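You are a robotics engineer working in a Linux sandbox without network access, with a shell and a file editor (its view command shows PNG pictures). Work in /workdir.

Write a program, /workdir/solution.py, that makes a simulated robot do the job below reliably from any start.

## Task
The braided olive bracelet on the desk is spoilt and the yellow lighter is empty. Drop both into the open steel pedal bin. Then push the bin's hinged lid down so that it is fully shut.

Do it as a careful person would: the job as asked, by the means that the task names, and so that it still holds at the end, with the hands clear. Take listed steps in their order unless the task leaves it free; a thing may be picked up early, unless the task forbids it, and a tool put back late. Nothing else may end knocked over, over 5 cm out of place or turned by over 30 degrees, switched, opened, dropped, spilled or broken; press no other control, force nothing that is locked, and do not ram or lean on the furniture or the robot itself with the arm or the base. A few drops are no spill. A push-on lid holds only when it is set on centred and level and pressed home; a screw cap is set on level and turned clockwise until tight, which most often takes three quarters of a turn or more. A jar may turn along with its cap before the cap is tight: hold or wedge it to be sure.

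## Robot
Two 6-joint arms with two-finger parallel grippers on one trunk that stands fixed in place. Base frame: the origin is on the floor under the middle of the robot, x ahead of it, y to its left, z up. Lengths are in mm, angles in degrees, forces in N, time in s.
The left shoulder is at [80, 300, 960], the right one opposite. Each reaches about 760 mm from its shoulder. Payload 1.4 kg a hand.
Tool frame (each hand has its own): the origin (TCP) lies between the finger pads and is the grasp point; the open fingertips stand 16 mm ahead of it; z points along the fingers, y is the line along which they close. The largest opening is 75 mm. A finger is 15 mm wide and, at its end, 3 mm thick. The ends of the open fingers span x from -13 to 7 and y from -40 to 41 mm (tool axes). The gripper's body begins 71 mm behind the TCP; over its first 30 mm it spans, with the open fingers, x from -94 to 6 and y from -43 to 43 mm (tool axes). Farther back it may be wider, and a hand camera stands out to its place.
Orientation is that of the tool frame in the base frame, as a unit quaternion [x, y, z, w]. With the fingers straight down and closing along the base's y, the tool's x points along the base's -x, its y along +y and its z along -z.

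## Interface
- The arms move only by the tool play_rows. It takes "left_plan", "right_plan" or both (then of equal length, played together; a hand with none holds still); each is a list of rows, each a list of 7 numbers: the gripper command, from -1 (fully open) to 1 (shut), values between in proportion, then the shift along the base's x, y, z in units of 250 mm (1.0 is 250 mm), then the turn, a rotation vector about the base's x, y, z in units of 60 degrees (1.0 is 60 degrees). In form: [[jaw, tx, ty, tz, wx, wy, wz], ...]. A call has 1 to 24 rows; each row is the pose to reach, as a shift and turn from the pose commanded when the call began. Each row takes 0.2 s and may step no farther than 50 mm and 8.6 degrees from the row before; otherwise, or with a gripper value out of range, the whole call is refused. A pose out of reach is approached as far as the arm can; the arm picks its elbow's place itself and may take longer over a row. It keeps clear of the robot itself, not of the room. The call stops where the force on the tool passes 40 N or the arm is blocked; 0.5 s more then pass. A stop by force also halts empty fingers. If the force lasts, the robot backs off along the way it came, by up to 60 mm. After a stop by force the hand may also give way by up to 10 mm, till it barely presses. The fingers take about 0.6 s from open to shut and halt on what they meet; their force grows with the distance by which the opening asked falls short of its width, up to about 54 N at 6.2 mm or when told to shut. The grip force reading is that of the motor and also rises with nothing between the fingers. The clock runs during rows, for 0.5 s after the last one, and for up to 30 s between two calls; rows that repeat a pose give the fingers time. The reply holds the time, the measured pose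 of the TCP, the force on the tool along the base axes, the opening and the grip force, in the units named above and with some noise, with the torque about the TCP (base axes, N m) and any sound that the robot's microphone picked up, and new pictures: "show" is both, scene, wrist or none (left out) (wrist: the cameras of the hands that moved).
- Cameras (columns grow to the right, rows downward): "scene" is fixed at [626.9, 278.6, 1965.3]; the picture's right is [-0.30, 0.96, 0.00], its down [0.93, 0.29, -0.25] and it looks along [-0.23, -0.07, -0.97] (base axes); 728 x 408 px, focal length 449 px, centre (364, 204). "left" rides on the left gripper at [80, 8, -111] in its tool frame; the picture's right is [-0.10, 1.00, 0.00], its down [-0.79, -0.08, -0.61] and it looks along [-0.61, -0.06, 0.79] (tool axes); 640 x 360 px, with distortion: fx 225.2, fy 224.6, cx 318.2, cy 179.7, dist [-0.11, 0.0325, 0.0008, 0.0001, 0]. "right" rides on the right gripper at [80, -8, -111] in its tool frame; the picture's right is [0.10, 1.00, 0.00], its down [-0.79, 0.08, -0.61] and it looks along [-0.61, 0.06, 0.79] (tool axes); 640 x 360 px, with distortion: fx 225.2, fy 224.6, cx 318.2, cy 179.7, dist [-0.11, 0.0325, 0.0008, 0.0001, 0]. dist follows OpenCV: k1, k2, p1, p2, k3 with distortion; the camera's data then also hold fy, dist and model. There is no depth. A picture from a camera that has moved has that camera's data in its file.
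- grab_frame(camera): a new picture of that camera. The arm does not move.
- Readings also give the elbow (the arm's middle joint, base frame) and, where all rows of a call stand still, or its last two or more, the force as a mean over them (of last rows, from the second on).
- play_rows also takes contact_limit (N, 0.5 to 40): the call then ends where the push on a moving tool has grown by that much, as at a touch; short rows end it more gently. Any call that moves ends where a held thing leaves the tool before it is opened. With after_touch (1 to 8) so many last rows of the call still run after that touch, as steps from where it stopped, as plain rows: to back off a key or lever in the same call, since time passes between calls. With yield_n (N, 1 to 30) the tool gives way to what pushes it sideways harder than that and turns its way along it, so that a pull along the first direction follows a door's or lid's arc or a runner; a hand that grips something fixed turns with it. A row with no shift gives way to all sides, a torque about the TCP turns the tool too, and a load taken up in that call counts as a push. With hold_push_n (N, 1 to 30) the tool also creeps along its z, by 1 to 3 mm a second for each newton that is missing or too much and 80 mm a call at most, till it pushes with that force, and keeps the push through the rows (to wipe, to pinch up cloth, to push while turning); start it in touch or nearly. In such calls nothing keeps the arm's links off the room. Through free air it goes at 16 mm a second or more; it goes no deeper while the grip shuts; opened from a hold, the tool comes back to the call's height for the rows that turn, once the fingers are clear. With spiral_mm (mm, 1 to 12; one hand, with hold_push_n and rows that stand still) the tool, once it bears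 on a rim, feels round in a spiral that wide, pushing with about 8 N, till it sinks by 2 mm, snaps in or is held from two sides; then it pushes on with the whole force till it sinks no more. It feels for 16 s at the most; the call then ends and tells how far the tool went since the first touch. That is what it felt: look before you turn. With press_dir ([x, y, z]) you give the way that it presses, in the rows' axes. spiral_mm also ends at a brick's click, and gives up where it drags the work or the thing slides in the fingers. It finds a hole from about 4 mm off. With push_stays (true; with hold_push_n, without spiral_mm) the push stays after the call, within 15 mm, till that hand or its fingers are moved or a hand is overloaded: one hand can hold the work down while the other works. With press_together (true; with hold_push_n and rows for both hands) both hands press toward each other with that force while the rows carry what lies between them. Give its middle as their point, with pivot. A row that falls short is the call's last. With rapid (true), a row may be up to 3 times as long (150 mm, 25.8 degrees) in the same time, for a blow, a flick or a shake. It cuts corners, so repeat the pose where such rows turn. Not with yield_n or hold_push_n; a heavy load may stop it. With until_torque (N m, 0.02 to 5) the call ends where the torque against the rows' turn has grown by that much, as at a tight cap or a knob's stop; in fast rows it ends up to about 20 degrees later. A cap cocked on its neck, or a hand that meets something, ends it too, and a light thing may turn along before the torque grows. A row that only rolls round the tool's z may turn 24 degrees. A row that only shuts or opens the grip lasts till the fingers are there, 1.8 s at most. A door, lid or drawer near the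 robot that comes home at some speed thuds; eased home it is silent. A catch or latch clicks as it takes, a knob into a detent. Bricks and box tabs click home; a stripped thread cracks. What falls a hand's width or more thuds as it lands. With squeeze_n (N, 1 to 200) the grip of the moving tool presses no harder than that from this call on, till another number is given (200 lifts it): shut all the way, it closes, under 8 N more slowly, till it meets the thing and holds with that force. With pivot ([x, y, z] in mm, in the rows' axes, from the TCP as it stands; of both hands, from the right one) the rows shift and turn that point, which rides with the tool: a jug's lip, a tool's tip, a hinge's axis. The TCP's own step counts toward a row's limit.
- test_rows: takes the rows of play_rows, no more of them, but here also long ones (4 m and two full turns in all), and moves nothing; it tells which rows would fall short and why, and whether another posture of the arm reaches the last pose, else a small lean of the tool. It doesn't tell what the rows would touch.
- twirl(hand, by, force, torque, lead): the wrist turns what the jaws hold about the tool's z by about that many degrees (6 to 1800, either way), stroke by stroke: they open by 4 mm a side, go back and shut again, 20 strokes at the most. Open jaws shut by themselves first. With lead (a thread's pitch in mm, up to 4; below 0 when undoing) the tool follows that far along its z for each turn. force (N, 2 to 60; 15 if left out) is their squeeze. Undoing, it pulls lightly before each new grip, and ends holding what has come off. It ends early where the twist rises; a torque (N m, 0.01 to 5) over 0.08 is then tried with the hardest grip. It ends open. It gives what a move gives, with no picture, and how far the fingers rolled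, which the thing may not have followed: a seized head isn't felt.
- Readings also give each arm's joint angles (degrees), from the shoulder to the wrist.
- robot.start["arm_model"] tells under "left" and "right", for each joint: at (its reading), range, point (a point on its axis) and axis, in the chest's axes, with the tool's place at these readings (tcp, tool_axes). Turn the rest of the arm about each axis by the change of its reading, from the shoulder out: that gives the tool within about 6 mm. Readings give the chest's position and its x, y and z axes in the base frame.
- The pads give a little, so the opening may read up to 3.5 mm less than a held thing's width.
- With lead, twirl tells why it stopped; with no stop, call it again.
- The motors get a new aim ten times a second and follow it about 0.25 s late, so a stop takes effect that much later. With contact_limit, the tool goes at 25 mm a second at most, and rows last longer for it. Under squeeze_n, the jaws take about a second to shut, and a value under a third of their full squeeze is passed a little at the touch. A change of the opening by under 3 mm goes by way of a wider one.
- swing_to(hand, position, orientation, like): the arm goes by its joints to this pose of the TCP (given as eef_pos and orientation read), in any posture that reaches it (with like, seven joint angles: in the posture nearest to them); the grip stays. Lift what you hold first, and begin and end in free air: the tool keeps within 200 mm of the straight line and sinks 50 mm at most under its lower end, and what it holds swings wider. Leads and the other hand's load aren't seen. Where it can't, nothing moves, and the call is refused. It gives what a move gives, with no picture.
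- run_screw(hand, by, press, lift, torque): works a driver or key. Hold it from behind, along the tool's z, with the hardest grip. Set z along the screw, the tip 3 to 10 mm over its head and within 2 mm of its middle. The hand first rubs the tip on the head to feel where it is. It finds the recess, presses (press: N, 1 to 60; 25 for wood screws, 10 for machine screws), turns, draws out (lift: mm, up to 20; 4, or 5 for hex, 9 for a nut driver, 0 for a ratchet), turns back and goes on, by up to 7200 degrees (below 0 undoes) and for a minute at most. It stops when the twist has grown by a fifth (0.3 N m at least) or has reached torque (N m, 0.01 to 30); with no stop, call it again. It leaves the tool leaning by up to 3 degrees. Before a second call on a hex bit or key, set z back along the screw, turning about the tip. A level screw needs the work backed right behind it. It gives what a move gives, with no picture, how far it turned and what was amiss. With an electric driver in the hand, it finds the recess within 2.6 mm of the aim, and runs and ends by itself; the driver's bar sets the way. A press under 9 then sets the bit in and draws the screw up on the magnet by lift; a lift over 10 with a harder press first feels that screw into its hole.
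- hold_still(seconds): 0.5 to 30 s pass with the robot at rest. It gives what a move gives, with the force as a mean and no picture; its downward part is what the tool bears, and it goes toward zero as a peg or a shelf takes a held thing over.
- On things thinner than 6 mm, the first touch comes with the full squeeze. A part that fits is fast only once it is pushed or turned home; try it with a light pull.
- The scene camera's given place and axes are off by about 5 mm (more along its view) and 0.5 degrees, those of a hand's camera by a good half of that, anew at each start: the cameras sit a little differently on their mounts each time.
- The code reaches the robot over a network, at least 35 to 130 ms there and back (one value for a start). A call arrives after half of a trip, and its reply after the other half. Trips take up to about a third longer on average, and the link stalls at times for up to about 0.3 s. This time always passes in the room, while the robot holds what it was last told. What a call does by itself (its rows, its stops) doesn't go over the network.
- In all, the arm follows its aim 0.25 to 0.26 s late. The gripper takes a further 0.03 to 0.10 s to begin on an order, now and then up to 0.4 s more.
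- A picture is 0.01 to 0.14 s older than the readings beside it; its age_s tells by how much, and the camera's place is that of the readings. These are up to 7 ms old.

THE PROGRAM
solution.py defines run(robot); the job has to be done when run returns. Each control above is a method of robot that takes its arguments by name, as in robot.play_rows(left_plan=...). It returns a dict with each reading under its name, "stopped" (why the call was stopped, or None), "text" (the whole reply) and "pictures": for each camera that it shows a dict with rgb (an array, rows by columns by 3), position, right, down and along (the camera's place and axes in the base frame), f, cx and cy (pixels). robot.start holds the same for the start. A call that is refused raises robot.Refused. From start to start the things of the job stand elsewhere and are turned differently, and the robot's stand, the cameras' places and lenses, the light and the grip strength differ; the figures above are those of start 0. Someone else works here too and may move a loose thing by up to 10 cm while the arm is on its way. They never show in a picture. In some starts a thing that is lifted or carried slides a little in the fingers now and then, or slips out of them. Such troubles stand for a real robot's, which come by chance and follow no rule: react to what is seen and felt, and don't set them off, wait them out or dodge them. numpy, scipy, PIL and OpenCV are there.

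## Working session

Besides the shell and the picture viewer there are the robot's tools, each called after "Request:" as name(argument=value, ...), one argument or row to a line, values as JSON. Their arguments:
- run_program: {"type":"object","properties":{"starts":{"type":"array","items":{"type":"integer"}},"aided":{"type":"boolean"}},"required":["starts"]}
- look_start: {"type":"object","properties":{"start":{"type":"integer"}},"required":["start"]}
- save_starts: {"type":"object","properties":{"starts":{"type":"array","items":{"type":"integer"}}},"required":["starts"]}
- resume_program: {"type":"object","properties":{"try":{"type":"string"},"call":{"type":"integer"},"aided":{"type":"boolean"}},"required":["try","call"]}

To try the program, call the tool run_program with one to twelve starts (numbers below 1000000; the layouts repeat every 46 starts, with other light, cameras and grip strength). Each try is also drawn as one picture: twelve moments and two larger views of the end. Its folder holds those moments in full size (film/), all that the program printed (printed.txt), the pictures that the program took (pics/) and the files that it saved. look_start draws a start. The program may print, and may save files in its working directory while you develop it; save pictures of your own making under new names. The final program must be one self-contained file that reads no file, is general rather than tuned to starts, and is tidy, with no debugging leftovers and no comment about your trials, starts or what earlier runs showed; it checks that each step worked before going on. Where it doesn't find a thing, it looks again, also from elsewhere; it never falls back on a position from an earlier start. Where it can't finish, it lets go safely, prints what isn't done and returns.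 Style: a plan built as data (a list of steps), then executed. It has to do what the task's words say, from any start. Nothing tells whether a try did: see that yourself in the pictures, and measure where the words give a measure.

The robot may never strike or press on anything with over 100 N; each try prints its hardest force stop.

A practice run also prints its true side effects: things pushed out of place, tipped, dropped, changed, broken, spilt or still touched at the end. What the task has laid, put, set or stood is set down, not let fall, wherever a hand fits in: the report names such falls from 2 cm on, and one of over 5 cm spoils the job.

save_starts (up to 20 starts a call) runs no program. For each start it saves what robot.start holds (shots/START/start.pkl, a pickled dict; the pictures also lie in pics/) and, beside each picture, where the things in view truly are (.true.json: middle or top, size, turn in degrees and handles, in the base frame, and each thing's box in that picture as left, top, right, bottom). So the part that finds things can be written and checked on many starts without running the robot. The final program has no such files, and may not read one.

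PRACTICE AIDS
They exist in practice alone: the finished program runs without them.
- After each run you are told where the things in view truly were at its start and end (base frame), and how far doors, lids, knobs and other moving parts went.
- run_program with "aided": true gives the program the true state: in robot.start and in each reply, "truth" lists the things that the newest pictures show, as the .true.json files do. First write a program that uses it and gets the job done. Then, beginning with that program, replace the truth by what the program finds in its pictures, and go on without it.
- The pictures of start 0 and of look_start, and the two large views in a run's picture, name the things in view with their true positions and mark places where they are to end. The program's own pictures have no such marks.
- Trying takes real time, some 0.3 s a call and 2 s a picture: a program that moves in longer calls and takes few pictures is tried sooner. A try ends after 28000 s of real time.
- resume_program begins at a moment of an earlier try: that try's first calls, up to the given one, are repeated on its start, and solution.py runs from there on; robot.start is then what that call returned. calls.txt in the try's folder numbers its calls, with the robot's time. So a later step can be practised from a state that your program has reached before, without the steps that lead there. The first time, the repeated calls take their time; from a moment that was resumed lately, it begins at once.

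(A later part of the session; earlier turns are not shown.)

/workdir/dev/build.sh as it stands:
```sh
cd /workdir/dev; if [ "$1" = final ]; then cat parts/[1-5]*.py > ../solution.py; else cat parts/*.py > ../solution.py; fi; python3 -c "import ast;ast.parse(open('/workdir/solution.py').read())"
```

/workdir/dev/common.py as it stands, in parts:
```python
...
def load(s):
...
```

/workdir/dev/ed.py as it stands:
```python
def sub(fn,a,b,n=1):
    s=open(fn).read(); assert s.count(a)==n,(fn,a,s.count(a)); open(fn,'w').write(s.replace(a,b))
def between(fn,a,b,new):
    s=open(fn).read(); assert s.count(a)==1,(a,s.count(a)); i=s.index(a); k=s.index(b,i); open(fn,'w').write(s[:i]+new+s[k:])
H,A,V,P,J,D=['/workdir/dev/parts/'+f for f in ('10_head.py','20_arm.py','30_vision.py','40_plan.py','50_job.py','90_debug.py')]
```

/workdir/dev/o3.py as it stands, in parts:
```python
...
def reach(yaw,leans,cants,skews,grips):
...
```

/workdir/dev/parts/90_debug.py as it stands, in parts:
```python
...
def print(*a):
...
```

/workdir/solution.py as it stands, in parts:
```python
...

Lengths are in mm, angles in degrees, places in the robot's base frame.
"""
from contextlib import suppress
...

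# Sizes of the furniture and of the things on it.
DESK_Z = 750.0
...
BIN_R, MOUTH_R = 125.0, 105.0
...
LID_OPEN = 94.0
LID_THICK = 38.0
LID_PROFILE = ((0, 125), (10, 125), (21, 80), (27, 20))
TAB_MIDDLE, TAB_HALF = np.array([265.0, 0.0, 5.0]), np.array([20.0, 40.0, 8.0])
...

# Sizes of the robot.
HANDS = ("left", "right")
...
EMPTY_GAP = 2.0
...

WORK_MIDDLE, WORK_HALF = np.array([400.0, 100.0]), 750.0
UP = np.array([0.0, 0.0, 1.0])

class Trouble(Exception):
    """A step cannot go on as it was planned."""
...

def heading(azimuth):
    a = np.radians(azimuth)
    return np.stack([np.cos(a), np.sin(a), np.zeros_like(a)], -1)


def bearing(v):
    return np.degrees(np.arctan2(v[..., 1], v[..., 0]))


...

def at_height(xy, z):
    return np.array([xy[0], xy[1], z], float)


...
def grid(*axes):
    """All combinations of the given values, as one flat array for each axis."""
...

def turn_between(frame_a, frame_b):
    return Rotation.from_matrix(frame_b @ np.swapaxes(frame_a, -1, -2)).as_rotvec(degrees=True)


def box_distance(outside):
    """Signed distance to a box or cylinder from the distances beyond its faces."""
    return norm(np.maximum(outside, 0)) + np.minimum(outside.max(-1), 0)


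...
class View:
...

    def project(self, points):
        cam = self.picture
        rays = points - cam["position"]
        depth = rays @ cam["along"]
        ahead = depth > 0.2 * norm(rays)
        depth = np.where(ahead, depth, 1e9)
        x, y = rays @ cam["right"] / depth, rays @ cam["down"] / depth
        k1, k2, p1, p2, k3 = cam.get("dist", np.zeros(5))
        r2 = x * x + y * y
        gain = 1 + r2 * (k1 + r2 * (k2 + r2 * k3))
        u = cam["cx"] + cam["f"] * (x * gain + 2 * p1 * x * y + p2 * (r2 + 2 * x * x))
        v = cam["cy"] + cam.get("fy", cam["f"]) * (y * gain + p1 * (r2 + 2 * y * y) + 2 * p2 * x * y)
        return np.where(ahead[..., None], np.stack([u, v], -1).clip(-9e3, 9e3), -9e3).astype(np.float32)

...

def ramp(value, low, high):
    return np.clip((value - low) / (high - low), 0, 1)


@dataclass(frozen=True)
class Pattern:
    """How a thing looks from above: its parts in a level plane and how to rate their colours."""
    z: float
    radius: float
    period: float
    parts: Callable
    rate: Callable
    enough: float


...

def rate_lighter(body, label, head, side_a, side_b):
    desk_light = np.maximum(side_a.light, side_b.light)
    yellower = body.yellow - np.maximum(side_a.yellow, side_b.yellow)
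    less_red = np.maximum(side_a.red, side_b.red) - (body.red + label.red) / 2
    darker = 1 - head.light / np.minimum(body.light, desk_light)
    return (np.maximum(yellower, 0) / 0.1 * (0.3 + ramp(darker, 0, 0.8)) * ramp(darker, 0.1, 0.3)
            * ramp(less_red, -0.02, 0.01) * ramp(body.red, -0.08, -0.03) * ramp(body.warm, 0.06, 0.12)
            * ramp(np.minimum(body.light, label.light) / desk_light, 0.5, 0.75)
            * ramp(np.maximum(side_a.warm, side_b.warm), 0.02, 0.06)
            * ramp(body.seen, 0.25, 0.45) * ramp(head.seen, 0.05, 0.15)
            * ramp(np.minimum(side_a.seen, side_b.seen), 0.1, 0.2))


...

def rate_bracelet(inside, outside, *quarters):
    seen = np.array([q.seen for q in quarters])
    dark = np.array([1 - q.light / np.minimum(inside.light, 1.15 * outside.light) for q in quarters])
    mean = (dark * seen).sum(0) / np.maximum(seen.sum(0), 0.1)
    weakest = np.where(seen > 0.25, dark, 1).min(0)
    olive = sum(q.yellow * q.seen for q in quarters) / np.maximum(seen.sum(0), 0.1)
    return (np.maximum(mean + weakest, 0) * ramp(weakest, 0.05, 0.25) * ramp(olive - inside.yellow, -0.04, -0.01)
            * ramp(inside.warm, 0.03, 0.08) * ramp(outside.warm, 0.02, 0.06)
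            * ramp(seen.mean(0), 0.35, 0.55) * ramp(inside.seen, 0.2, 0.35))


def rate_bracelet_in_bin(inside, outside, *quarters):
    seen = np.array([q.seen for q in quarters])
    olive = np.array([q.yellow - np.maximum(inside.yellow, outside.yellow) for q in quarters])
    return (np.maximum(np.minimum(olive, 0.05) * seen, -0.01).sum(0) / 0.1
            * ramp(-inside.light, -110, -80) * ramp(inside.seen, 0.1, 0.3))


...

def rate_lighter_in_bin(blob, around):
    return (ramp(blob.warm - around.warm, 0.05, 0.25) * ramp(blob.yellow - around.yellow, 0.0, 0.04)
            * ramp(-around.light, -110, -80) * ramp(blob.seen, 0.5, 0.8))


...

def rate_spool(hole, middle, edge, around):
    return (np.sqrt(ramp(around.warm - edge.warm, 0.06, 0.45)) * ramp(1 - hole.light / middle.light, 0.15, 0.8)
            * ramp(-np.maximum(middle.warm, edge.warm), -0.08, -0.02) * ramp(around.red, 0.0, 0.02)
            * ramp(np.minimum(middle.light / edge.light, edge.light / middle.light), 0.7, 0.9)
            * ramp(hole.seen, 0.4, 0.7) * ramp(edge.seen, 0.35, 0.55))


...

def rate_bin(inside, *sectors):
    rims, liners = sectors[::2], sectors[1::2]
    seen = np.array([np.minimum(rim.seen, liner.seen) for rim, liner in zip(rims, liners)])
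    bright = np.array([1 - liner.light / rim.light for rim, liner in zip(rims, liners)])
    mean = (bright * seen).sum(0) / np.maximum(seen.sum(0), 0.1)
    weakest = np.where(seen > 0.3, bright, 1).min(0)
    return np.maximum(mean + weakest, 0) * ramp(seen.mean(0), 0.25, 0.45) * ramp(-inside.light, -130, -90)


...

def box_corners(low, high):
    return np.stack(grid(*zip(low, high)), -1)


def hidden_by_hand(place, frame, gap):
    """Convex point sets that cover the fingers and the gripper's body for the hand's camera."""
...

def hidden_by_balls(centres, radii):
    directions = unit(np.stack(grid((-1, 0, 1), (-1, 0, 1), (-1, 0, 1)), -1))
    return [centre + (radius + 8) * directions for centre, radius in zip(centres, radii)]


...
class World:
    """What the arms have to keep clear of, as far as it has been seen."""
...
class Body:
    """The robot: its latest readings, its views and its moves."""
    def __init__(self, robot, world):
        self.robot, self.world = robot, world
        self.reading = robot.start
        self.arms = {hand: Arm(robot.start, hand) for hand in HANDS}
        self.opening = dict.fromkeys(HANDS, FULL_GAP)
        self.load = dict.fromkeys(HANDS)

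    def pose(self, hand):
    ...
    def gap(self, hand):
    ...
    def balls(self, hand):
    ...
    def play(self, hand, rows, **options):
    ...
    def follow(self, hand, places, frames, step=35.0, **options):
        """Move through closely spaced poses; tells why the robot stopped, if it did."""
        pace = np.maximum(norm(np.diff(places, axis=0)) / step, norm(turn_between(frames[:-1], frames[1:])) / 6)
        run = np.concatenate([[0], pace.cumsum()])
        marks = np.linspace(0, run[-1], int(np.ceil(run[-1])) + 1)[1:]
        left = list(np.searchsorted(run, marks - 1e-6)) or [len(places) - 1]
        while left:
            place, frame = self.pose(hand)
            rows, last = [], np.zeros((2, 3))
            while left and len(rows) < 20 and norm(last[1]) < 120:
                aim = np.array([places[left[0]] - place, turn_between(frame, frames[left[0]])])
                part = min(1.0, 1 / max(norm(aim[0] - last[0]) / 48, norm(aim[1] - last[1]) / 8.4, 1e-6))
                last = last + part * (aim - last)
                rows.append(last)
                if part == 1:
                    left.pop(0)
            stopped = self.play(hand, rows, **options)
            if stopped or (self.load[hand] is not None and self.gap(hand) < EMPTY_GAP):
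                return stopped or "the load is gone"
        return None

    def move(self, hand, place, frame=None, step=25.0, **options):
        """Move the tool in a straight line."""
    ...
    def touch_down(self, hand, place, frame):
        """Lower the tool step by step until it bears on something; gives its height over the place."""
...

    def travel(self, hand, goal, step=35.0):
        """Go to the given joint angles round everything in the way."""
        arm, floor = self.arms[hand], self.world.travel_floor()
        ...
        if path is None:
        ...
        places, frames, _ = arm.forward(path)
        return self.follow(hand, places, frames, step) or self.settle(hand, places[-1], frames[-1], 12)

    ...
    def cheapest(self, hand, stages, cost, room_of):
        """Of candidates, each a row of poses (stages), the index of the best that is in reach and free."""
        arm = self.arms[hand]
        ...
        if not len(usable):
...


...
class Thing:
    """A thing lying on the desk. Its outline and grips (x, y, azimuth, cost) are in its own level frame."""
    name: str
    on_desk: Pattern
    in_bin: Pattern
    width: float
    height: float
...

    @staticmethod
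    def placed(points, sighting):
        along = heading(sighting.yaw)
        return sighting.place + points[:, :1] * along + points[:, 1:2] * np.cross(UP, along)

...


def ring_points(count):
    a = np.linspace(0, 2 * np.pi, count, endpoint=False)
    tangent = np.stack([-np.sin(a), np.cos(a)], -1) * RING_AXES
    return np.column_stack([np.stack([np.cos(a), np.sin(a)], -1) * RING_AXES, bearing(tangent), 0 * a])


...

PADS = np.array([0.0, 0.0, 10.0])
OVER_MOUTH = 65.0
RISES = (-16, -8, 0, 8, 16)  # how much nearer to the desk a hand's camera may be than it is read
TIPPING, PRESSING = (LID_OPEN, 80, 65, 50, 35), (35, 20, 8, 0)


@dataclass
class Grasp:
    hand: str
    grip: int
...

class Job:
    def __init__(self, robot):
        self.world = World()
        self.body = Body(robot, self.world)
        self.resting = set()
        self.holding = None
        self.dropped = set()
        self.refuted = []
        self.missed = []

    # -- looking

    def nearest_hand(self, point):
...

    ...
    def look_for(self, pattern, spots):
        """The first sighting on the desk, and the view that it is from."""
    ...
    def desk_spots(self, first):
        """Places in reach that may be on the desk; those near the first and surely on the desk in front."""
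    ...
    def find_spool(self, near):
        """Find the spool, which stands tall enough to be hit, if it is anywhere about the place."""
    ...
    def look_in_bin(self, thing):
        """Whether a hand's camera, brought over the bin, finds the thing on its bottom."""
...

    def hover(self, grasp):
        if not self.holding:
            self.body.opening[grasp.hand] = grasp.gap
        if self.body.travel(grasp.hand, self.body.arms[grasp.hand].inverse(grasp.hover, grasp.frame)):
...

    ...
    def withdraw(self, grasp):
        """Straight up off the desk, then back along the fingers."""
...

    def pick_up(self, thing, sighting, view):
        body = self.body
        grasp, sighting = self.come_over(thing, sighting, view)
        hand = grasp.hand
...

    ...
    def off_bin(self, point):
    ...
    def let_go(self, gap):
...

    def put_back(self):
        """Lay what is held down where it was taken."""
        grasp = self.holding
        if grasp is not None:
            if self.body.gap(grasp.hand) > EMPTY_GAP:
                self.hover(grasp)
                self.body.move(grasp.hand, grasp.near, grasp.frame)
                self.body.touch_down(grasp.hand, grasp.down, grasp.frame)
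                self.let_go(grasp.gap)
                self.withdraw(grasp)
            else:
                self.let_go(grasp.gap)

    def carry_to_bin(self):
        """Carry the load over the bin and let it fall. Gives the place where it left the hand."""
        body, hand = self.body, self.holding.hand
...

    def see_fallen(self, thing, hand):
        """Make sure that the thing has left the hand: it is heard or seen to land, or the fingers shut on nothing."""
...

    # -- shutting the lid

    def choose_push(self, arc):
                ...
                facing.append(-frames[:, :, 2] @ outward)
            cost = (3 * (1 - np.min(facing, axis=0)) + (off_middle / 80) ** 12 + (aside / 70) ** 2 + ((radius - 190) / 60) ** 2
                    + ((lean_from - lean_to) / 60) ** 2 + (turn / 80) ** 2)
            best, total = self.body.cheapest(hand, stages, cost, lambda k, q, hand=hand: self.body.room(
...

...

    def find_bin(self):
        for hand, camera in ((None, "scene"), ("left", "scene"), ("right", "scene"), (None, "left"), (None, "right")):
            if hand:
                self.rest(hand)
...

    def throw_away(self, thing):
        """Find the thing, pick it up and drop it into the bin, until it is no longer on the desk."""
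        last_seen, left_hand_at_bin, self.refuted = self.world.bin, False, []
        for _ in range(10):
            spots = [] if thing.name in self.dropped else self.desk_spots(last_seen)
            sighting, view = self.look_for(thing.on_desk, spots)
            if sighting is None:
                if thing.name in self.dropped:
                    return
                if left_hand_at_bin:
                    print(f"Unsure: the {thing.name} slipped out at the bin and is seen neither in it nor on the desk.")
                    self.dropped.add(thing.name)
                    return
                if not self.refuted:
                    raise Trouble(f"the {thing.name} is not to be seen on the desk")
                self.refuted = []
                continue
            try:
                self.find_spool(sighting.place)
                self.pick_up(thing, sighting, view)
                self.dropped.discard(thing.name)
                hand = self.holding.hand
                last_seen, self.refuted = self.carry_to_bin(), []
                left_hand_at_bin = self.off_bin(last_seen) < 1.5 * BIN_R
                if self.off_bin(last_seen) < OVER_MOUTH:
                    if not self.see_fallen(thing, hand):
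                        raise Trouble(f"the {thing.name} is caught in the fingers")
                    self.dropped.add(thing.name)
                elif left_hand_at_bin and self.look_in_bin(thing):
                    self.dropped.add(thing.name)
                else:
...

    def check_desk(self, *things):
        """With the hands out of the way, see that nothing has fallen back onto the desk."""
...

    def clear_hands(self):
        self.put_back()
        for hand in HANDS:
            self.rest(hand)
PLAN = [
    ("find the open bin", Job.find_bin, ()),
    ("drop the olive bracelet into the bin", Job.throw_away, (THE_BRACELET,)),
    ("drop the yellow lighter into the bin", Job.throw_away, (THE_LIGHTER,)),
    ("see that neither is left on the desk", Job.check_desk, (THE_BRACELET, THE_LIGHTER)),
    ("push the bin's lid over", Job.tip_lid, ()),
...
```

```bash
cd /workdir/dev; python3 br.py '017*'; python3 summ.py '017_start2[68]'; grep -n -B8 -A12 -i "stopped\|force" ../runs/017_start28/dbg.txt | cut -c1-260
```

```text
017_start0 61 olive bracelet #50 r=35 z=517 | yellow lighter #60 r=15 z=510 | bracelet tail #42 r=62 z=555
017_start19 60 olive bracelet #59 r=74 z=556 | yellow lighter #59 r=31 z=510 | bracelet tail #57 r=78 z=526
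017_start2 61 olive bracelet #49 r=40 z=514 | yellow lighter #60 r=34 z=520 | bracelet tail #25 r=27 z=510
017_start22 58 olive bracelet #57 r=11 z=514 | yellow lighter #57 r=46 z=522 | bracelet tail #55 r=76 z=508
017_start23 59 olive bracelet #48 r=86 z=552 | yellow lighter #58 r=4 z=510 | bracelet tail #26 r=87 z=551
017_start25 69 olive bracelet #25 r=58 z=516 | yellow lighter #68 r=95 z=510 | bracelet tail #24 r=82 z=513
017_start26 70 olive bracelet #69 r=33 z=516 | yellow lighter #69 r=101 z=516 | bracelet tail #67 r=13 z=507
017_start28 63 olive bracelet #52 r=70 z=554 | yellow lighter #62 r=59 z=510 | bracelet tail #60 r=76 z=533
017_start29 62 olive bracelet #27 r=50 z=512 | yellow lighter #61 r=62 z=522 | bracelet tail #26 r=49 z=519
017_start41 62 olive bracelet #28 r=60 z=512 | yellow lighter #61 r=16 z=528 | bracelet tail #27 r=48 z=510
017_start5 72 olive bracelet #39 r=53 z=514 | yellow lighter #71 r=34 z=526 | bracelet tail #32 r=66 z=516
017_start8 60 olive bracelet #59 r=32 z=514 | yellow lighter #59 r=45 z=522 | bracelet tail #42 r=80 z=508
== 017_start26
  S.bin(483,-196)1.38 
   S.br(478,298)0.75 LOOK w.sp(564,309)0.41 Gl[l41 c5 s15 r45] w.br(463,294,-16)1.19 Gl[l38 c5 s0 r51] w.br(471,295,-16)1.19 m2/3 <dz-7 F8> m0/0 GAP7.3 <letgo held [487, -179, 902] off 17 lean 49 yz -00> THUD S.br(455,488)0.00 
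   S.li(518,162)0.99 Gl[l-24 c0 s-15 r57] w.li(508,169,-16)1.34 Gl[l-24 c0 s-15 r54] w.li(513,164,-16)1.96 m3/4 <dz-1 F7> m0/1 GAP23.8 <letgo held [487, -186, 932] off 10 lean 50 yz 0.38> w.liIN(481,-195)0.00 shake S.li(466,-21)0.15 
   S.br(324,414)0.09 S.li(465,-21)0.16 
   <push right elbow [92, 103] lean [65, 60]> THUD S.bin(454,-322)0.10 
   <push right elbow [59, 66] lean [20, 20]> <dz-1 F6> S.bin(455,-322)0.10 
   <cpu 30>
== 017_start28
  S.bin(728,-125)1.13 
   S.br(350,206)0.68 LOOK w.sp(449,327)0.64 Gl[l0 c0 s0 r73] w.br(351,201,+0)1.17 Gl[l0 c0 s0 r74] w.br(347,199,+0)1.19 m2/5 <dz-2 F8> m0/0 
  #18 t=23 l n=2 set_fingers<pick_up<throw_away [355, 146, 766] gap 8.4 F[-2, 1, 1] stopped in row 1 (left hand): the force on the tool passed its limit at 40 N (the readin
   <letgo held [712, -106, 965] off 24 lean 79 yz 0.48> THUD S.br(205,193)0.04 
   S.li(544,174)1.19 Gl[l12 c0 s-5 r69] w.li(551,171,+0)1.82 Gl[l18 c0 s-5 r75] w.li(550,170,+0)1.39 m1/2 <dz2 F8> m1/3 GAP23.3 <letgo held [702, -98, 934] off 37 lean 80 yz -0.50> THUD S.li(596,-2)0.11 
   S.br(180,196)0.10 S.li(594,-6)0.11 
   <push right elbow [61, 76] lean [80, 70]> THUD S.bin(855,-222)0.22 
   <push right elbow [41, 40] lean [65, 50]> <dz7 F6> S.bin(855,-222)0.22 
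   <cpu 38>
30-     mis 2/5
31-  #13 t=17 l n=3 move<touch_down<_touch [355, 146, 801] gap 42.9 F[0, 1, 1]  []
32-  #14 t=19 l n=3 move<touch_down<_touch [355, 144, 789] gap 42.9 F[0, 0, 2]  []
33-  #15 t=20 l n=3 move<touch_down<_touch [355, 144, 778] gap 42.9 F[0, 0, 1]  []
34-  #16 t=21 l n=3 move<touch_down<_touch [355, 146, 766] gap 42.9 F[0, 0, 1]  []
35-  #17 t=22 l n=3 move<touch_down<_touch [355, 145, 764] gap 42.9 F[-2, 2, 9]  []
36-     touch T [-0.0, -0.0, -2.0] Fz 8.9
37-     mis 0/0
38:  #18 t=23 l n=2 set_fingers<pick_up<throw_away [355, 146, 766] gap 8.4 F[-2, 1, 1] stopped in row 1 (left hand): the force on the tool passed its limit at 40 N (the readings are from after the  []
39-  #19 t=25 l n=6 move<withdraw<pick_up [352, 147, 812] gap 6.8 F[0, 0, -3]  []
40-  #20 t=27 l n=4 move<withdraw<pick_up [359, 147, 891] gap 6.6 F[-1, -1, -4]  []
41-  #21 grab_frame {'camera': 'scene'} view<survey<carry_to_bin
42-     see bin S [728.0, -125.0, 825.0] 0 1.13
43-     see spool S [449.0, 327.0, 886.0] 0 0.00
44-  #22 t=36 l n=19 travel<carry_to_bin<throw_away [667, -131, 950] gap 6.8 F[-17, 10, 0]  []
45-  #23 grab_frame {'camera': 'scene'} view<survey<carry_to_bin
46-     see bin S [728.0, -126.0, 825.0] 0 1.01
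47-     see spool S [449.0, 327.0, 886.0] 0 0.00
48-     letgo held [712.0, -106.0, 965.0] off 24 lean 79 yz 0.48
49-  #24 t=39 l n=2 set_fingers<let_go<_let_go [667, -132, 952] gap 74.8 F[0, 0, 0]  ['heard:thud']
50-  #25 grab_frame {'camera': 'scene'} view<survey<views
```

View /workdir/runs/017_start28/film.png

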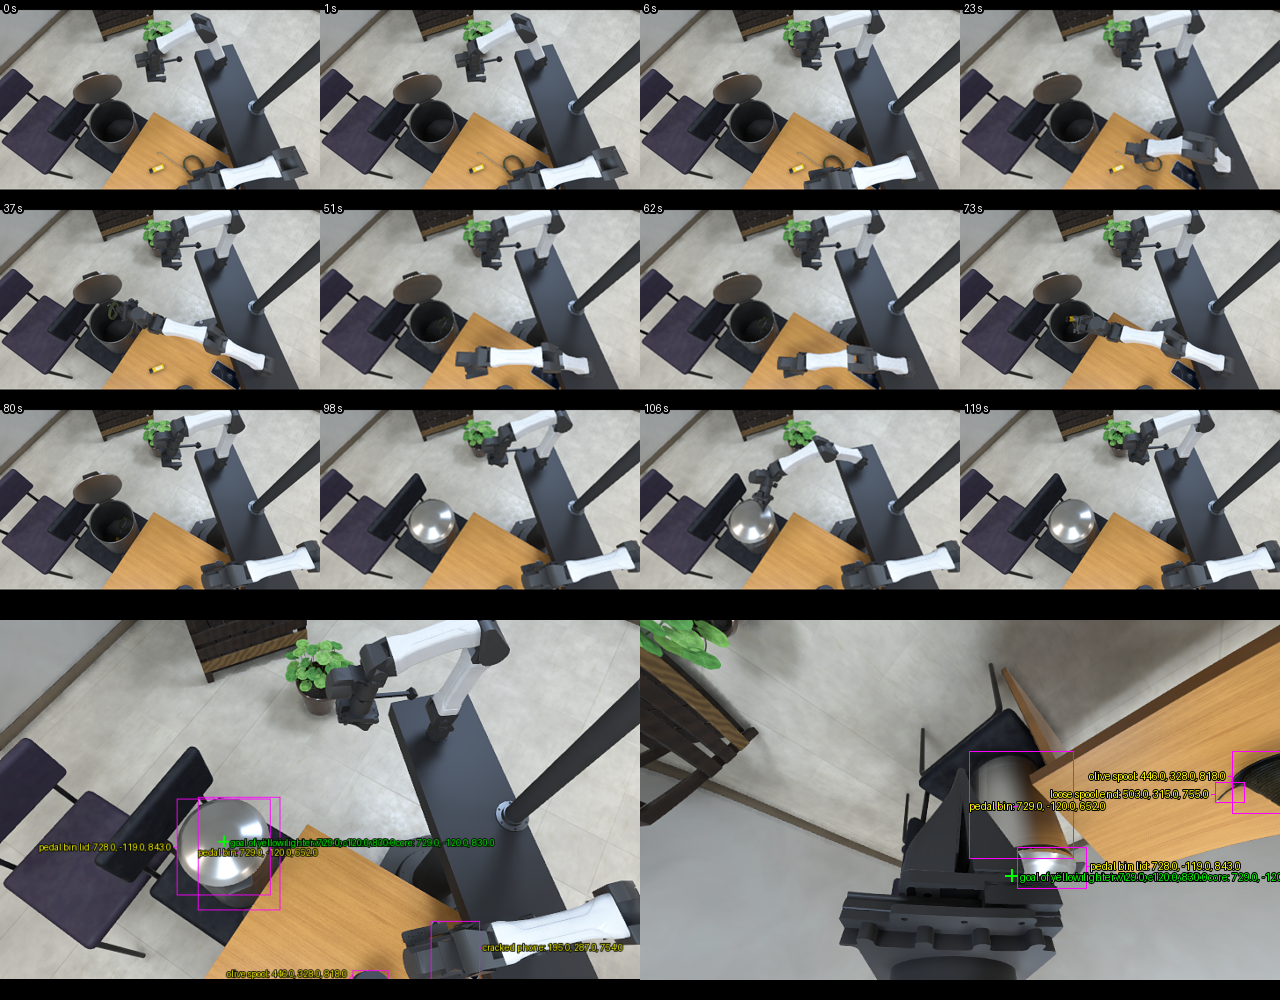

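```bash
cd /workdir/runs; grep -h "set_fingers<pick_up" 01[4-7]*/dbg.txt | sed 's/.*gap/gap/' | cut -c1-30 | sort | awk '{printf "%s | ", $0} END{print ""}' | tr -s ' '; python3 - <<'E'
import pickle
log=pickle.load(open('/workdir/runs/017_start28/log.pkl','rb'))
print(log[18][2]['text'][:900])
E
```

```text
gap 23.2 F[-3, 0, 7] [] | gap 23.2 F[-3, 2, 6] [] | gap 23.2 F[-4, 1, 6] [] | gap 23.2 F[0, -1, 7] [] | gap 23.3 F[-4, 2, 7] [] | gap 23.3 F[-6, 2, 5] [] | gap 23.4 F[-2, -2, 12] [] | gap 23.4 F[-2, 0, 7] [] | gap 23.4 F[-2, 1, 3] [] | gap 23.4 F[-2, 1, 3] [] | gap 23.4 F[-2, 1, 4] [] | gap 23.4 F[-3, 3, 11] [] | gap 23.4 F[-4, 2, 8] [] | gap 23.4 F[-7, 3, 6] [] | gap 23.4 F[0, 0, 3] [] | gap 23.4 F[0, 0, 7] [] | gap 23.4 F[0, 2, 4] [] | gap 23.4 F[0, 2, 7] [] | gap 23.4 F[0, 2, 7] [] | gap 23.4 F[1, 1, 5] [] | gap 23.5 F[-1, -1, 6] [] | gap 23.5 F[-1, 0, 4] [] | gap 23.5 F[-1, 0, 4] [] | gap 23.5 F[-2, 1, 10] [] | gap 23.5 F[-2, 2, 10] [] | gap 23.5 F[-3, 1, 6] [] | gap 23.5 F[-5, 1, 7] [] | gap 23.5 F[-5, 1, 7] [] | gap 23.5 F[-6, 4, 8] [] | gap 23.5 F[-7, 4, 6] [] | gap 23.5 F[-9, 2, 4] [] | gap 23.5 F[-9, 2, 9] [] | gap 23.5 F[2, 0, 9] [] | gap 23.5 F[4, -1, 7] [] | gap 23.6 F[-1, -2, 6] [] | gap 23.6 F[-2, 2, 9] [] | gap 23.6 F[-6, 2, 4] [] | gap 23.6 F[-6, 2, 7] [] | gap 23.6 F[-6, 3, 4] [] | gap 23.6 F[2, -1, 8] [] | gap 23.6 F[2, 1, 6] [] | gap 23.7 F[-1, 0, 6] [] | gap 23.7 F[-2, 3, 8] [] | gap 23.7 F[0, -2, 8] [] | gap 23.7 F[1, 0, 3] [] | gap 23.8 F[-1, -1, 6] [] | gap 23.9 F[-6, 0, 3] [] | gap 23.9 F[-6, 4, 6] [] | gap 4.5 F[-3, 1, 7] [] | gap 5.1 F[-1, 0, 3] [] | gap 5.1 F[-2, 3, 7] [] | gap 5.1 F[0, 2, 7] [] | gap 5.2 F[0, 0, 4] [] | gap 5.4 F[1, 1, 5] [] | gap 5.6 F[-1, -2, 12] [] | gap 5.6 F[0, 1, 4] [] | gap 5.6 F[1, 1, 2] [] | gap 5.7 F[-5, 0, 9] []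 | gap 5.7 F[0, -3, 20] [] | gap 5.8 F[-2, 0, 6] [] | gap 5.8 F[-4, -1, 5] [] | gap 5.8 F[-5, 1, 10] [] | gap 5.8 F[2, 0, 9] [] | gap 5.9 F[-2, 0, 6] [] | gap 5.9 F[-3, 0, 6] [] | gap 5.9 F[-4, -1, 12] [] | gap 5.9 F[-5, -1, 9] [] | gap 6.1 F[-10, -2, 7] [] | gap 6.1 F[-2, 2, 9] [] | gap 6.2 F[-2, 3, 8] [] | gap 6.3 F[-6, 0, 10] [] | gap 6.4 F[-3, 0, 7] [] | gap 6.5 F[-2, -2, 10] [] | gap 6.5 F[-4, 0, 8] [] | gap 6.5 F[1, -1, 6] [] | gap 6.5 F[2, -3, 13] [] | gap 6.7 F[-4, 2, 12] [] | gap 6.8 F[-1, 0, 6] [] | gap 6.8 F[-2, 1, 5] [] | gap 6.8 F[-4, 1, 11] [] | gap 6.8 F[-5, -2, 4] [] | gap 6.8 F[0, 0, 13] [] | gap 7.0 F[-1, -1, 8] [] | gap 7.0 F[-1, 1, 6] [] | gap 7.2 F[0, 0, 4] [] | gap 7.2 F[1, 0, 7] [] | gap 7.3 F[-3, 0, 4] [] | gap 7.3 F[-9, -4, 6] [] | gap 7.4 F[2, 0, 12] [] | gap 7.6 F[-1, -1, 6] [] | gap 7.8 F[-4, -2, 10] [] | gap 7.8 F[-5, -1, 20] [] | gap 8.4 F[-2, 1, 1] stopped in | gap 8.6 F[-3, -1, 8] [] | gap 8.8 F[-1, 0, 10] [] | gap 9.0 F[0, -1, 5] [] | 
time_s: 23.4
left_eef_pos: [355.2, 146.0, 765.7]
left_orientation: [0.02, 1.0, 0.003, 0.001]
left_contact_force: [-2.1, 0.9, 1.3]
left_mean force: [-0.78, 0.35, 8.71]
left_moment: [0.0, -0.02, -0.04]
left_finger_gap: 8.4
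left_grip_force: 55.0
left_joint angles: [24.8, 37.6, 0.0, 106.5, 35.9, 90.3, 22.5]
left_elbow: [224.0, 224.2, 1169.1]
right_eef_pos: [332.3, -302.5, 990.1]
right_orientation: [0.001, 0.996, -0.001, 0.09]
right_contact_force: [-1.4, 0.1, -1.2]
right_mean force: [2.03, 0.4, 0.44]
right_moment: [0.0, -0.04, 0.05]
right_finger_gap: 75.0
right_grip_force: 0.1
right_joint angles: [-0.5, 0.1, 0.0, 101.3, 68.3, 90.0, -0.3]
right_elbow: [80.8, -300.0, 1224.1]
left joints allow a turn about the tool's z of: [150.0, -90.0]
chest position: [-0.2, -0.2, 959.9]
chest axes: [[1.0, 0.0, 0.0], [0.0, 1.0, 0.0], [0.0, 0.0, 1.0]]
stops so far: 1, the hardest at 40 N
stopped in row 1 (left 
```

```bash
cd /workdir/dev; rm -rf parts_v4; cp -r parts parts_v4; bash build.sh final; awk 'length>120{print FILENAME": "FNR": "length}' parts/[1-5]*.py; python3 -m pyflakes ../solution.py 2>&1 | head; python3 - <<'E'
import ast,re,collections
s=open('/workdir/solution.py').read(); t=ast.parse(s)
names=set()
for n in ast.walk(t):
    if isinstance(n,(ast.FunctionDef,ast.ClassDef)): names.add(n.name)
    if isinstance(n,ast.Name) and isinstance(n.ctx,ast.Store): names.add(n.id)
    if isinstance(n,ast.Attribute) and isinstance(n.ctx,ast.Store): names.add(n.attr)
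    if isinstance(n,ast.arg): names.add(n.arg)
for k in sorted(names):
    if len(re.findall(r'\b'+k+r'\b',s))<2: print('once',k)
E
grep -n "options" ../solution.py | head -20; wc -l ../solution.py
```

```text
parts/50_job.py: 444: 127
python3.13: No module named pyflakes
687:    def play(self, hand, rows, **options):
690:        self.reading = self.robot.play_rows(**{f"{hand}_plan": plan}, **options)
693:    def follow(self, hand, places, frames, step=35.0, **options):
709:            stopped = self.play(hand, rows, **options)
714:    def move(self, hand, place, frame=None, step=25.0, **options):
720:        return self.follow(hand, from_place + part * (place - from_place), frames, step, **options)
853:        floor, options = self.world.travel_floor(), []
858:                options.append((total, hand, self.body.arms[hand].inverse(places[best], frames[best])))
859:        for _, hand, joints in sorted(options):
1031:        options = []
1039:                options.append((total + 4 * (hand != self.nearest_hand(sighting.place)), hand, best))
1040:        if not options:
1042:        _, hand, k = min(options)
1208:        options = []
1224:                options.append((total, hand, np.array([p[best] for p, _ in stages]),
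1226:        if not options:
1228:        return min(options, key=lambda option: option[0])[1:]
1358 ../solution.py
```

```bash
cd /workdir/dev; cat > e31.py <<'E'
from ed import *
sub(H,'''Lengths are in mm, angles in degrees, places in the robot's base frame.
''','''The bin and the things are found by matching their looks in the scene picture; a hand's camera then
guides the fingers onto each thing. PLAN, at the end, lists the steps, and each step checks its result.
Lengths are in mm, angles in degrees, places in the robot's base frame.
''')
sub(H,'''# Sizes of the furniture and of the things on it.''','''# Sizes of the desk, the bin with its lid, the spool and the bracelet.''')
sub(H,'''LID_PROFILE = ((0, 125), (10, 125), (21, 80), (27, 20))''','''LID_PROFILE = ((0, 125), (10, 125), (21, 80), (27, 20))  # (height, radius) of its dome''')
sub(H,'''# Sizes of the robot.''','''# Sizes of the robot; the fingertips and the hand's camera in the tool frame.''')
sub(H,'''WORK_MIDDLE, WORK_HALF = np.array([400.0, 100.0]), 750.0
''','''# The square that is searched; it covers what the arms can reach.
WORK_MIDDLE, WORK_HALF = np.array([400.0, 100.0]), 750.0

''')
sub(H,'''def heading(azimuth):
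''','''def heading(azimuth):
    """The level unit vector of an azimuth."""
''')
sub(H,'''def bearing(v):
''','''def bearing(v):
    """The azimuth of a vector."""
''')
sub(H,'''def box_distance(outside):''','''def box_corners(low, high):
    return np.stack(grid(*zip(low, high)), -1)


def box_distance(outside):''')
sub(H,'''def turn_between(frame_a, frame_b):
''','''def turn_between(frame_a, frame_b):
    """The rotation vector that takes the first frame to the second."""
''')
sub(H,'''def at_height(xy, z):''','''def ramp(value, low, high):
    """From 0 at low to 1 at high."""
    return np.clip((value - low) / (high - low), 0, 1)


def at_height(xy, z):''')
sub(V,'''def box_corners(low, high):
    return np.stack(grid(*zip(low, high)), -1)


''','')
sub(V,'''def ramp(value, low, high):
    return np.clip((value - low) / (high - low), 0, 1)


''','')
sub(V,'''    def project(self, points):
''','''    def project(self, points):
        """The pixels of points in space; far off the picture for those beside or behind the camera."""
''')
sub(V,'''    """How a thing looks from above: its parts in a level plane and how to rate their colours."""
''','''    """How a thing looks from above: its parts in a level plane and how to rate their colours.

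    It looks the same again after a turn by its period (0 if it is round).
    """
''')
sub(V,'''def rate_lighter(body, label, head, side_a, side_b):
''','''def rate_lighter(body, label, head, side_a, side_b):
    """A yellow bar with a dark head, on wood."""
''')
sub(V,'''def rate_bracelet(inside, outside, *quarters):
''','''def rate_bracelet(inside, outside, *quarters):
    """A ring that is dark all round, with wood inside and outside it."""
''')
sub(V,'''def rate_bracelet_in_bin(inside, outside, *quarters):
''','''def rate_bracelet_in_bin(inside, outside, *quarters):
    """An olive ring on a dark ground."""
''')
sub(V,'''def rate_lighter_in_bin(blob, around):
''','''def rate_lighter_in_bin(blob, around):
    """A yellow spot on a dark ground."""
''')
sub(V,'''def rate_spool(hole, middle, edge, around):
''','''def rate_spool(hole, middle, edge, around):
    """An even grey disc with a dark hole, over wood."""
''')
sub(V,'''def rate_bin(inside, *sectors):
''','''def rate_bin(inside, *sectors):
    """A rim that is bright all round a dark mouth."""
''')
sub(V,'''def hidden_by_balls(centres, radii):
''','''def hidden_by_balls(centres, radii):
    """Convex point sets that cover these balls."""
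''')
sub(P,'''    def play(self, hand, rows, **options):
''','''    def play(self, hand, rows):
        """Play rows of (shift, turn) with the fingers at their opening; tells why the robot stopped, if it did."""
''')
sub(P,'''play_rows(**{f"{hand}_plan": plan}, **options)''','''play_rows(**{f"{hand}_plan": plan})''')
sub(P,'step=35.0, **options):','step=35.0):')
sub(P,'self.play(hand, rows, **options)','self.play(hand, rows)')
sub(P,'step=25.0, **options):','step=25.0):')
sub(P,'frames, step, **options)','frames, step)')
sub(P,'''        left = list(np.searchsorted(run, marks - 1e-6)) or [len(places) - 1]
        while left:''','''        ahead = list(np.searchsorted(run, marks - 1e-6)) or [len(places) - 1]
        while ahead:''')
sub(P,'while left and len(rows)','while ahead and len(rows)')
sub(P,'places[left[0]] - place, turn_between(frame, frames[left[0]])','places[ahead[0]] - place, turn_between(frame, frames[ahead[0]])')
sub(P,'left.pop(0)','ahead.pop(0)')
sub(P,'''    def move(self, hand, place, frame=None, step=25.0):
        """Move the tool in a straight line."""''','''    def move(self, hand, place, frame=None, step=25.0):
        """Move the tool in a straight line, by so many mm a row."""''')
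sub(P,'''        self.load = dict.fromkeys(HANDS)
''','''        self.load = dict.fromkeys(HANDS)  # balls round what a hand holds, in its frame
''')
sub(P,'''"""Of candidates, each a row of poses (stages), the index of the best that is in reach and free."""''',
 '''"""Index and cost of the best candidate whose poses are in reach and free at all stages."""''')

sub(J,'''    """A thing lying on the desk. Its outline and grips (x, y, azimuth, cost) are in its own level frame."""
''','''    """A thing lying on the desk. Its outline and grips (x, y, azimuth, cost) are in its own level frame.

    The fingers may stand askew to it, and canted, by the given angles.
    """
''')
sub(J,'''    def placed(points, sighting):
''','''    def placed(points, sighting):
        """Points of the thing's own frame in the base frame."""
''')
sub(J,'''def ring_points(count):
''','''def ring_points(count):
    """Places round the bracelet, each with the azimuth of the braid there and no cost."""
''')
sub(J,'''PADS = np.array([0.0, 0.0, 10.0])
OVER_MOUTH = 65.0
RISES = (-16, -8, 0, 8, 16)  # how much nearer to the desk a hand's camera may be than it is read
TIPPING, PRESSING = (LID_OPEN, 80, 65, 50, 35), (35, 20, 8, 0)


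@dataclass
class Grasp:
''','''PADS = np.array([0.0, 0.0, 10.0])  # where a flat thing sits between the fingers
RISES = (-16, -8, 0, 8, 16)  # how much nearer to the desk a hand's camera may be than it is read
OVER_MOUTH, AT_BIN = 65.0, 1.5 * BIN_R  # distances from the bin's middle
TIPPING, PRESSING = (LID_OPEN, 80, 65, 50, 35), (35, 20, 8, 0)  # the lid's openings in its two pushes


@dataclass
class Grasp:
    """A way to pinch a thing, with the TCP's places on the desk, just over the thing and high over it."""
''')
sub(J,'''class Job:
    def __init__(self, robot):
        self.world = World()
        self.body = Body(robot, self.world)
        self.resting = set()
        self.holding = None
        self.dropped = set()
        self.refuted = []
        self.missed = []
''','''class Job:
    """The steps of the plan and what they are made of."""

    def __init__(self, robot):
        self.world = World()
        self.body = Body(robot, self.world)
        self.resting = set()  # the hands that are out of the way
        self.holding = None  # the grasp by which a thing is held
        self.dropped = set()  # the names of the things in the bin
        self.refuted = []  # the places of wrong sightings
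        self.missed = []  # the grasps tried since the last that held
''')
sub(J,'''    def hover(self, grasp):
''','''    def hover(self, grasp):
        """Bring the hand high over the grasp."""
''')
sub(J,'''    def pick_up(self, thing, sighting, view):
''','''    def pick_up(self, thing, sighting, view):
        """Pinch the thing and lift it; the hand comes off the desk whether it has got it or not."""
''')
sub(J,'''            cost = (3 * (1 - np.min(facing, axis=0)) + (off_middle / 80) ** 12 + (aside / 70) ** 2 + ((radius - 190) / 60) ** 2
                    + ((lean_from - lean_to) / 60) ** 2 + (turn / 80) ** 2)''','''            cost = (3 * (1 - np.min(facing, axis=0)) + (off_middle / 80) ** 12 + (aside / 70) ** 2
                    + ((radius - 190) / 60) ** 2 + ((lean_from - lean_to) / 60) ** 2 + (turn / 80) ** 2)''')
between(J,'    def put_back(self):','    def carry_to_bin(','''    def put_back(self):
        """Lay what is held down where it was taken."""
        body, grasp = self.body, self.holding
        if grasp is None:
            return
        if body.gap(grasp.hand) < EMPTY_GAP:
            self.let_go(grasp.gap)
            return
        self.hover(grasp)
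        body.move(grasp.hand, grasp.near, grasp.frame)
        body.touch_down(grasp.hand, grasp.down, grasp.frame)
        self.let_go(grasp.gap)
        self.withdraw(grasp)

''')
sub(J,'''    # -- shutting the lid
''','''    def drop(self, thing):
        """Drop the held thing into the bin and note whether it has gone in. Gives where it left the hand."""
        hand = self.holding.hand
        self.dropped.discard(thing.name)
        place = self.carry_to_bin()
        if self.off_bin(place) < OVER_MOUTH:
            if not self.see_fallen(thing, hand):
                raise Trouble(f"the {thing.name} is caught in the fingers")
            self.dropped.add(thing.name)
        else:
            print(f"The {thing.name} has slipped out of the fingers.")
            if self.off_bin(place) < AT_BIN and self.look_in_bin(thing):
                self.dropped.add(thing.name)
        return place

    # -- shutting the lid
''')
sub(J,'''    def find_bin(self):
''','''    def find_bin(self):
        """Find the bin's mouth and hinge, with the arms out of the view if need be, and the desk's extent."""
''')
between(J,'    def throw_away(self, thing):','    def check_desk(','''    def throw_away(self, thing):
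        """Find the thing, pick it up and drop it into the bin, until it is no longer on the desk."""
        left_at, self.refuted = None, []
        for _ in range(10):
            in_bin = thing.name in self.dropped
            spots = [] if in_bin else self.desk_spots(self.world.bin if left_at is None else left_at)
            sighting, view = self.look_for(thing.on_desk, spots)
            if sighting:
                try:
                    self.find_spool(sighting.place)
                    self.pick_up(thing, sighting, view)
                    left_at, self.refuted = self.drop(thing), []
                except Trouble as trouble:
                    print(f"Trying again: {trouble}.")
                    self.put_back()
                    if isinstance(trouble, NotThere):
                        self.refuted.append(sighting.place)
            elif in_bin:
                return
            elif left_at is not None and self.off_bin(left_at) < AT_BIN:
                print(f"Unsure: the {thing.name} fell at the bin and is seen neither in it nor on the desk.")
                self.dropped.add(thing.name)
                return
            elif self.refuted:
                self.refuted = []
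            else:
                raise Trouble(f"the {thing.name} is not to be seen on the desk")
        raise Trouble(f"the {thing.name} could not be brought to the bin")

''')
sub(J,'''    def clear_hands(self):
''','''    def clear_hands(self):
        """Put down what is held and fold both arms away."""
''')
E
python3 e31.py && bash build.sh final; awk 'length>120{print FILENAME": "FNR": "length}' parts/[1-5]*.py; python3 -c "
import importlib.util as u
s=u.spec_from_file_location('s','/workdir/solution.py'); m=u.module_from_spec(s); import sys; sys.modules['s']=m; s.loader.exec_module(m); print('ok')"; rm -rf /workdir/__pycache__; bash build.sh
```

```text
ok
```

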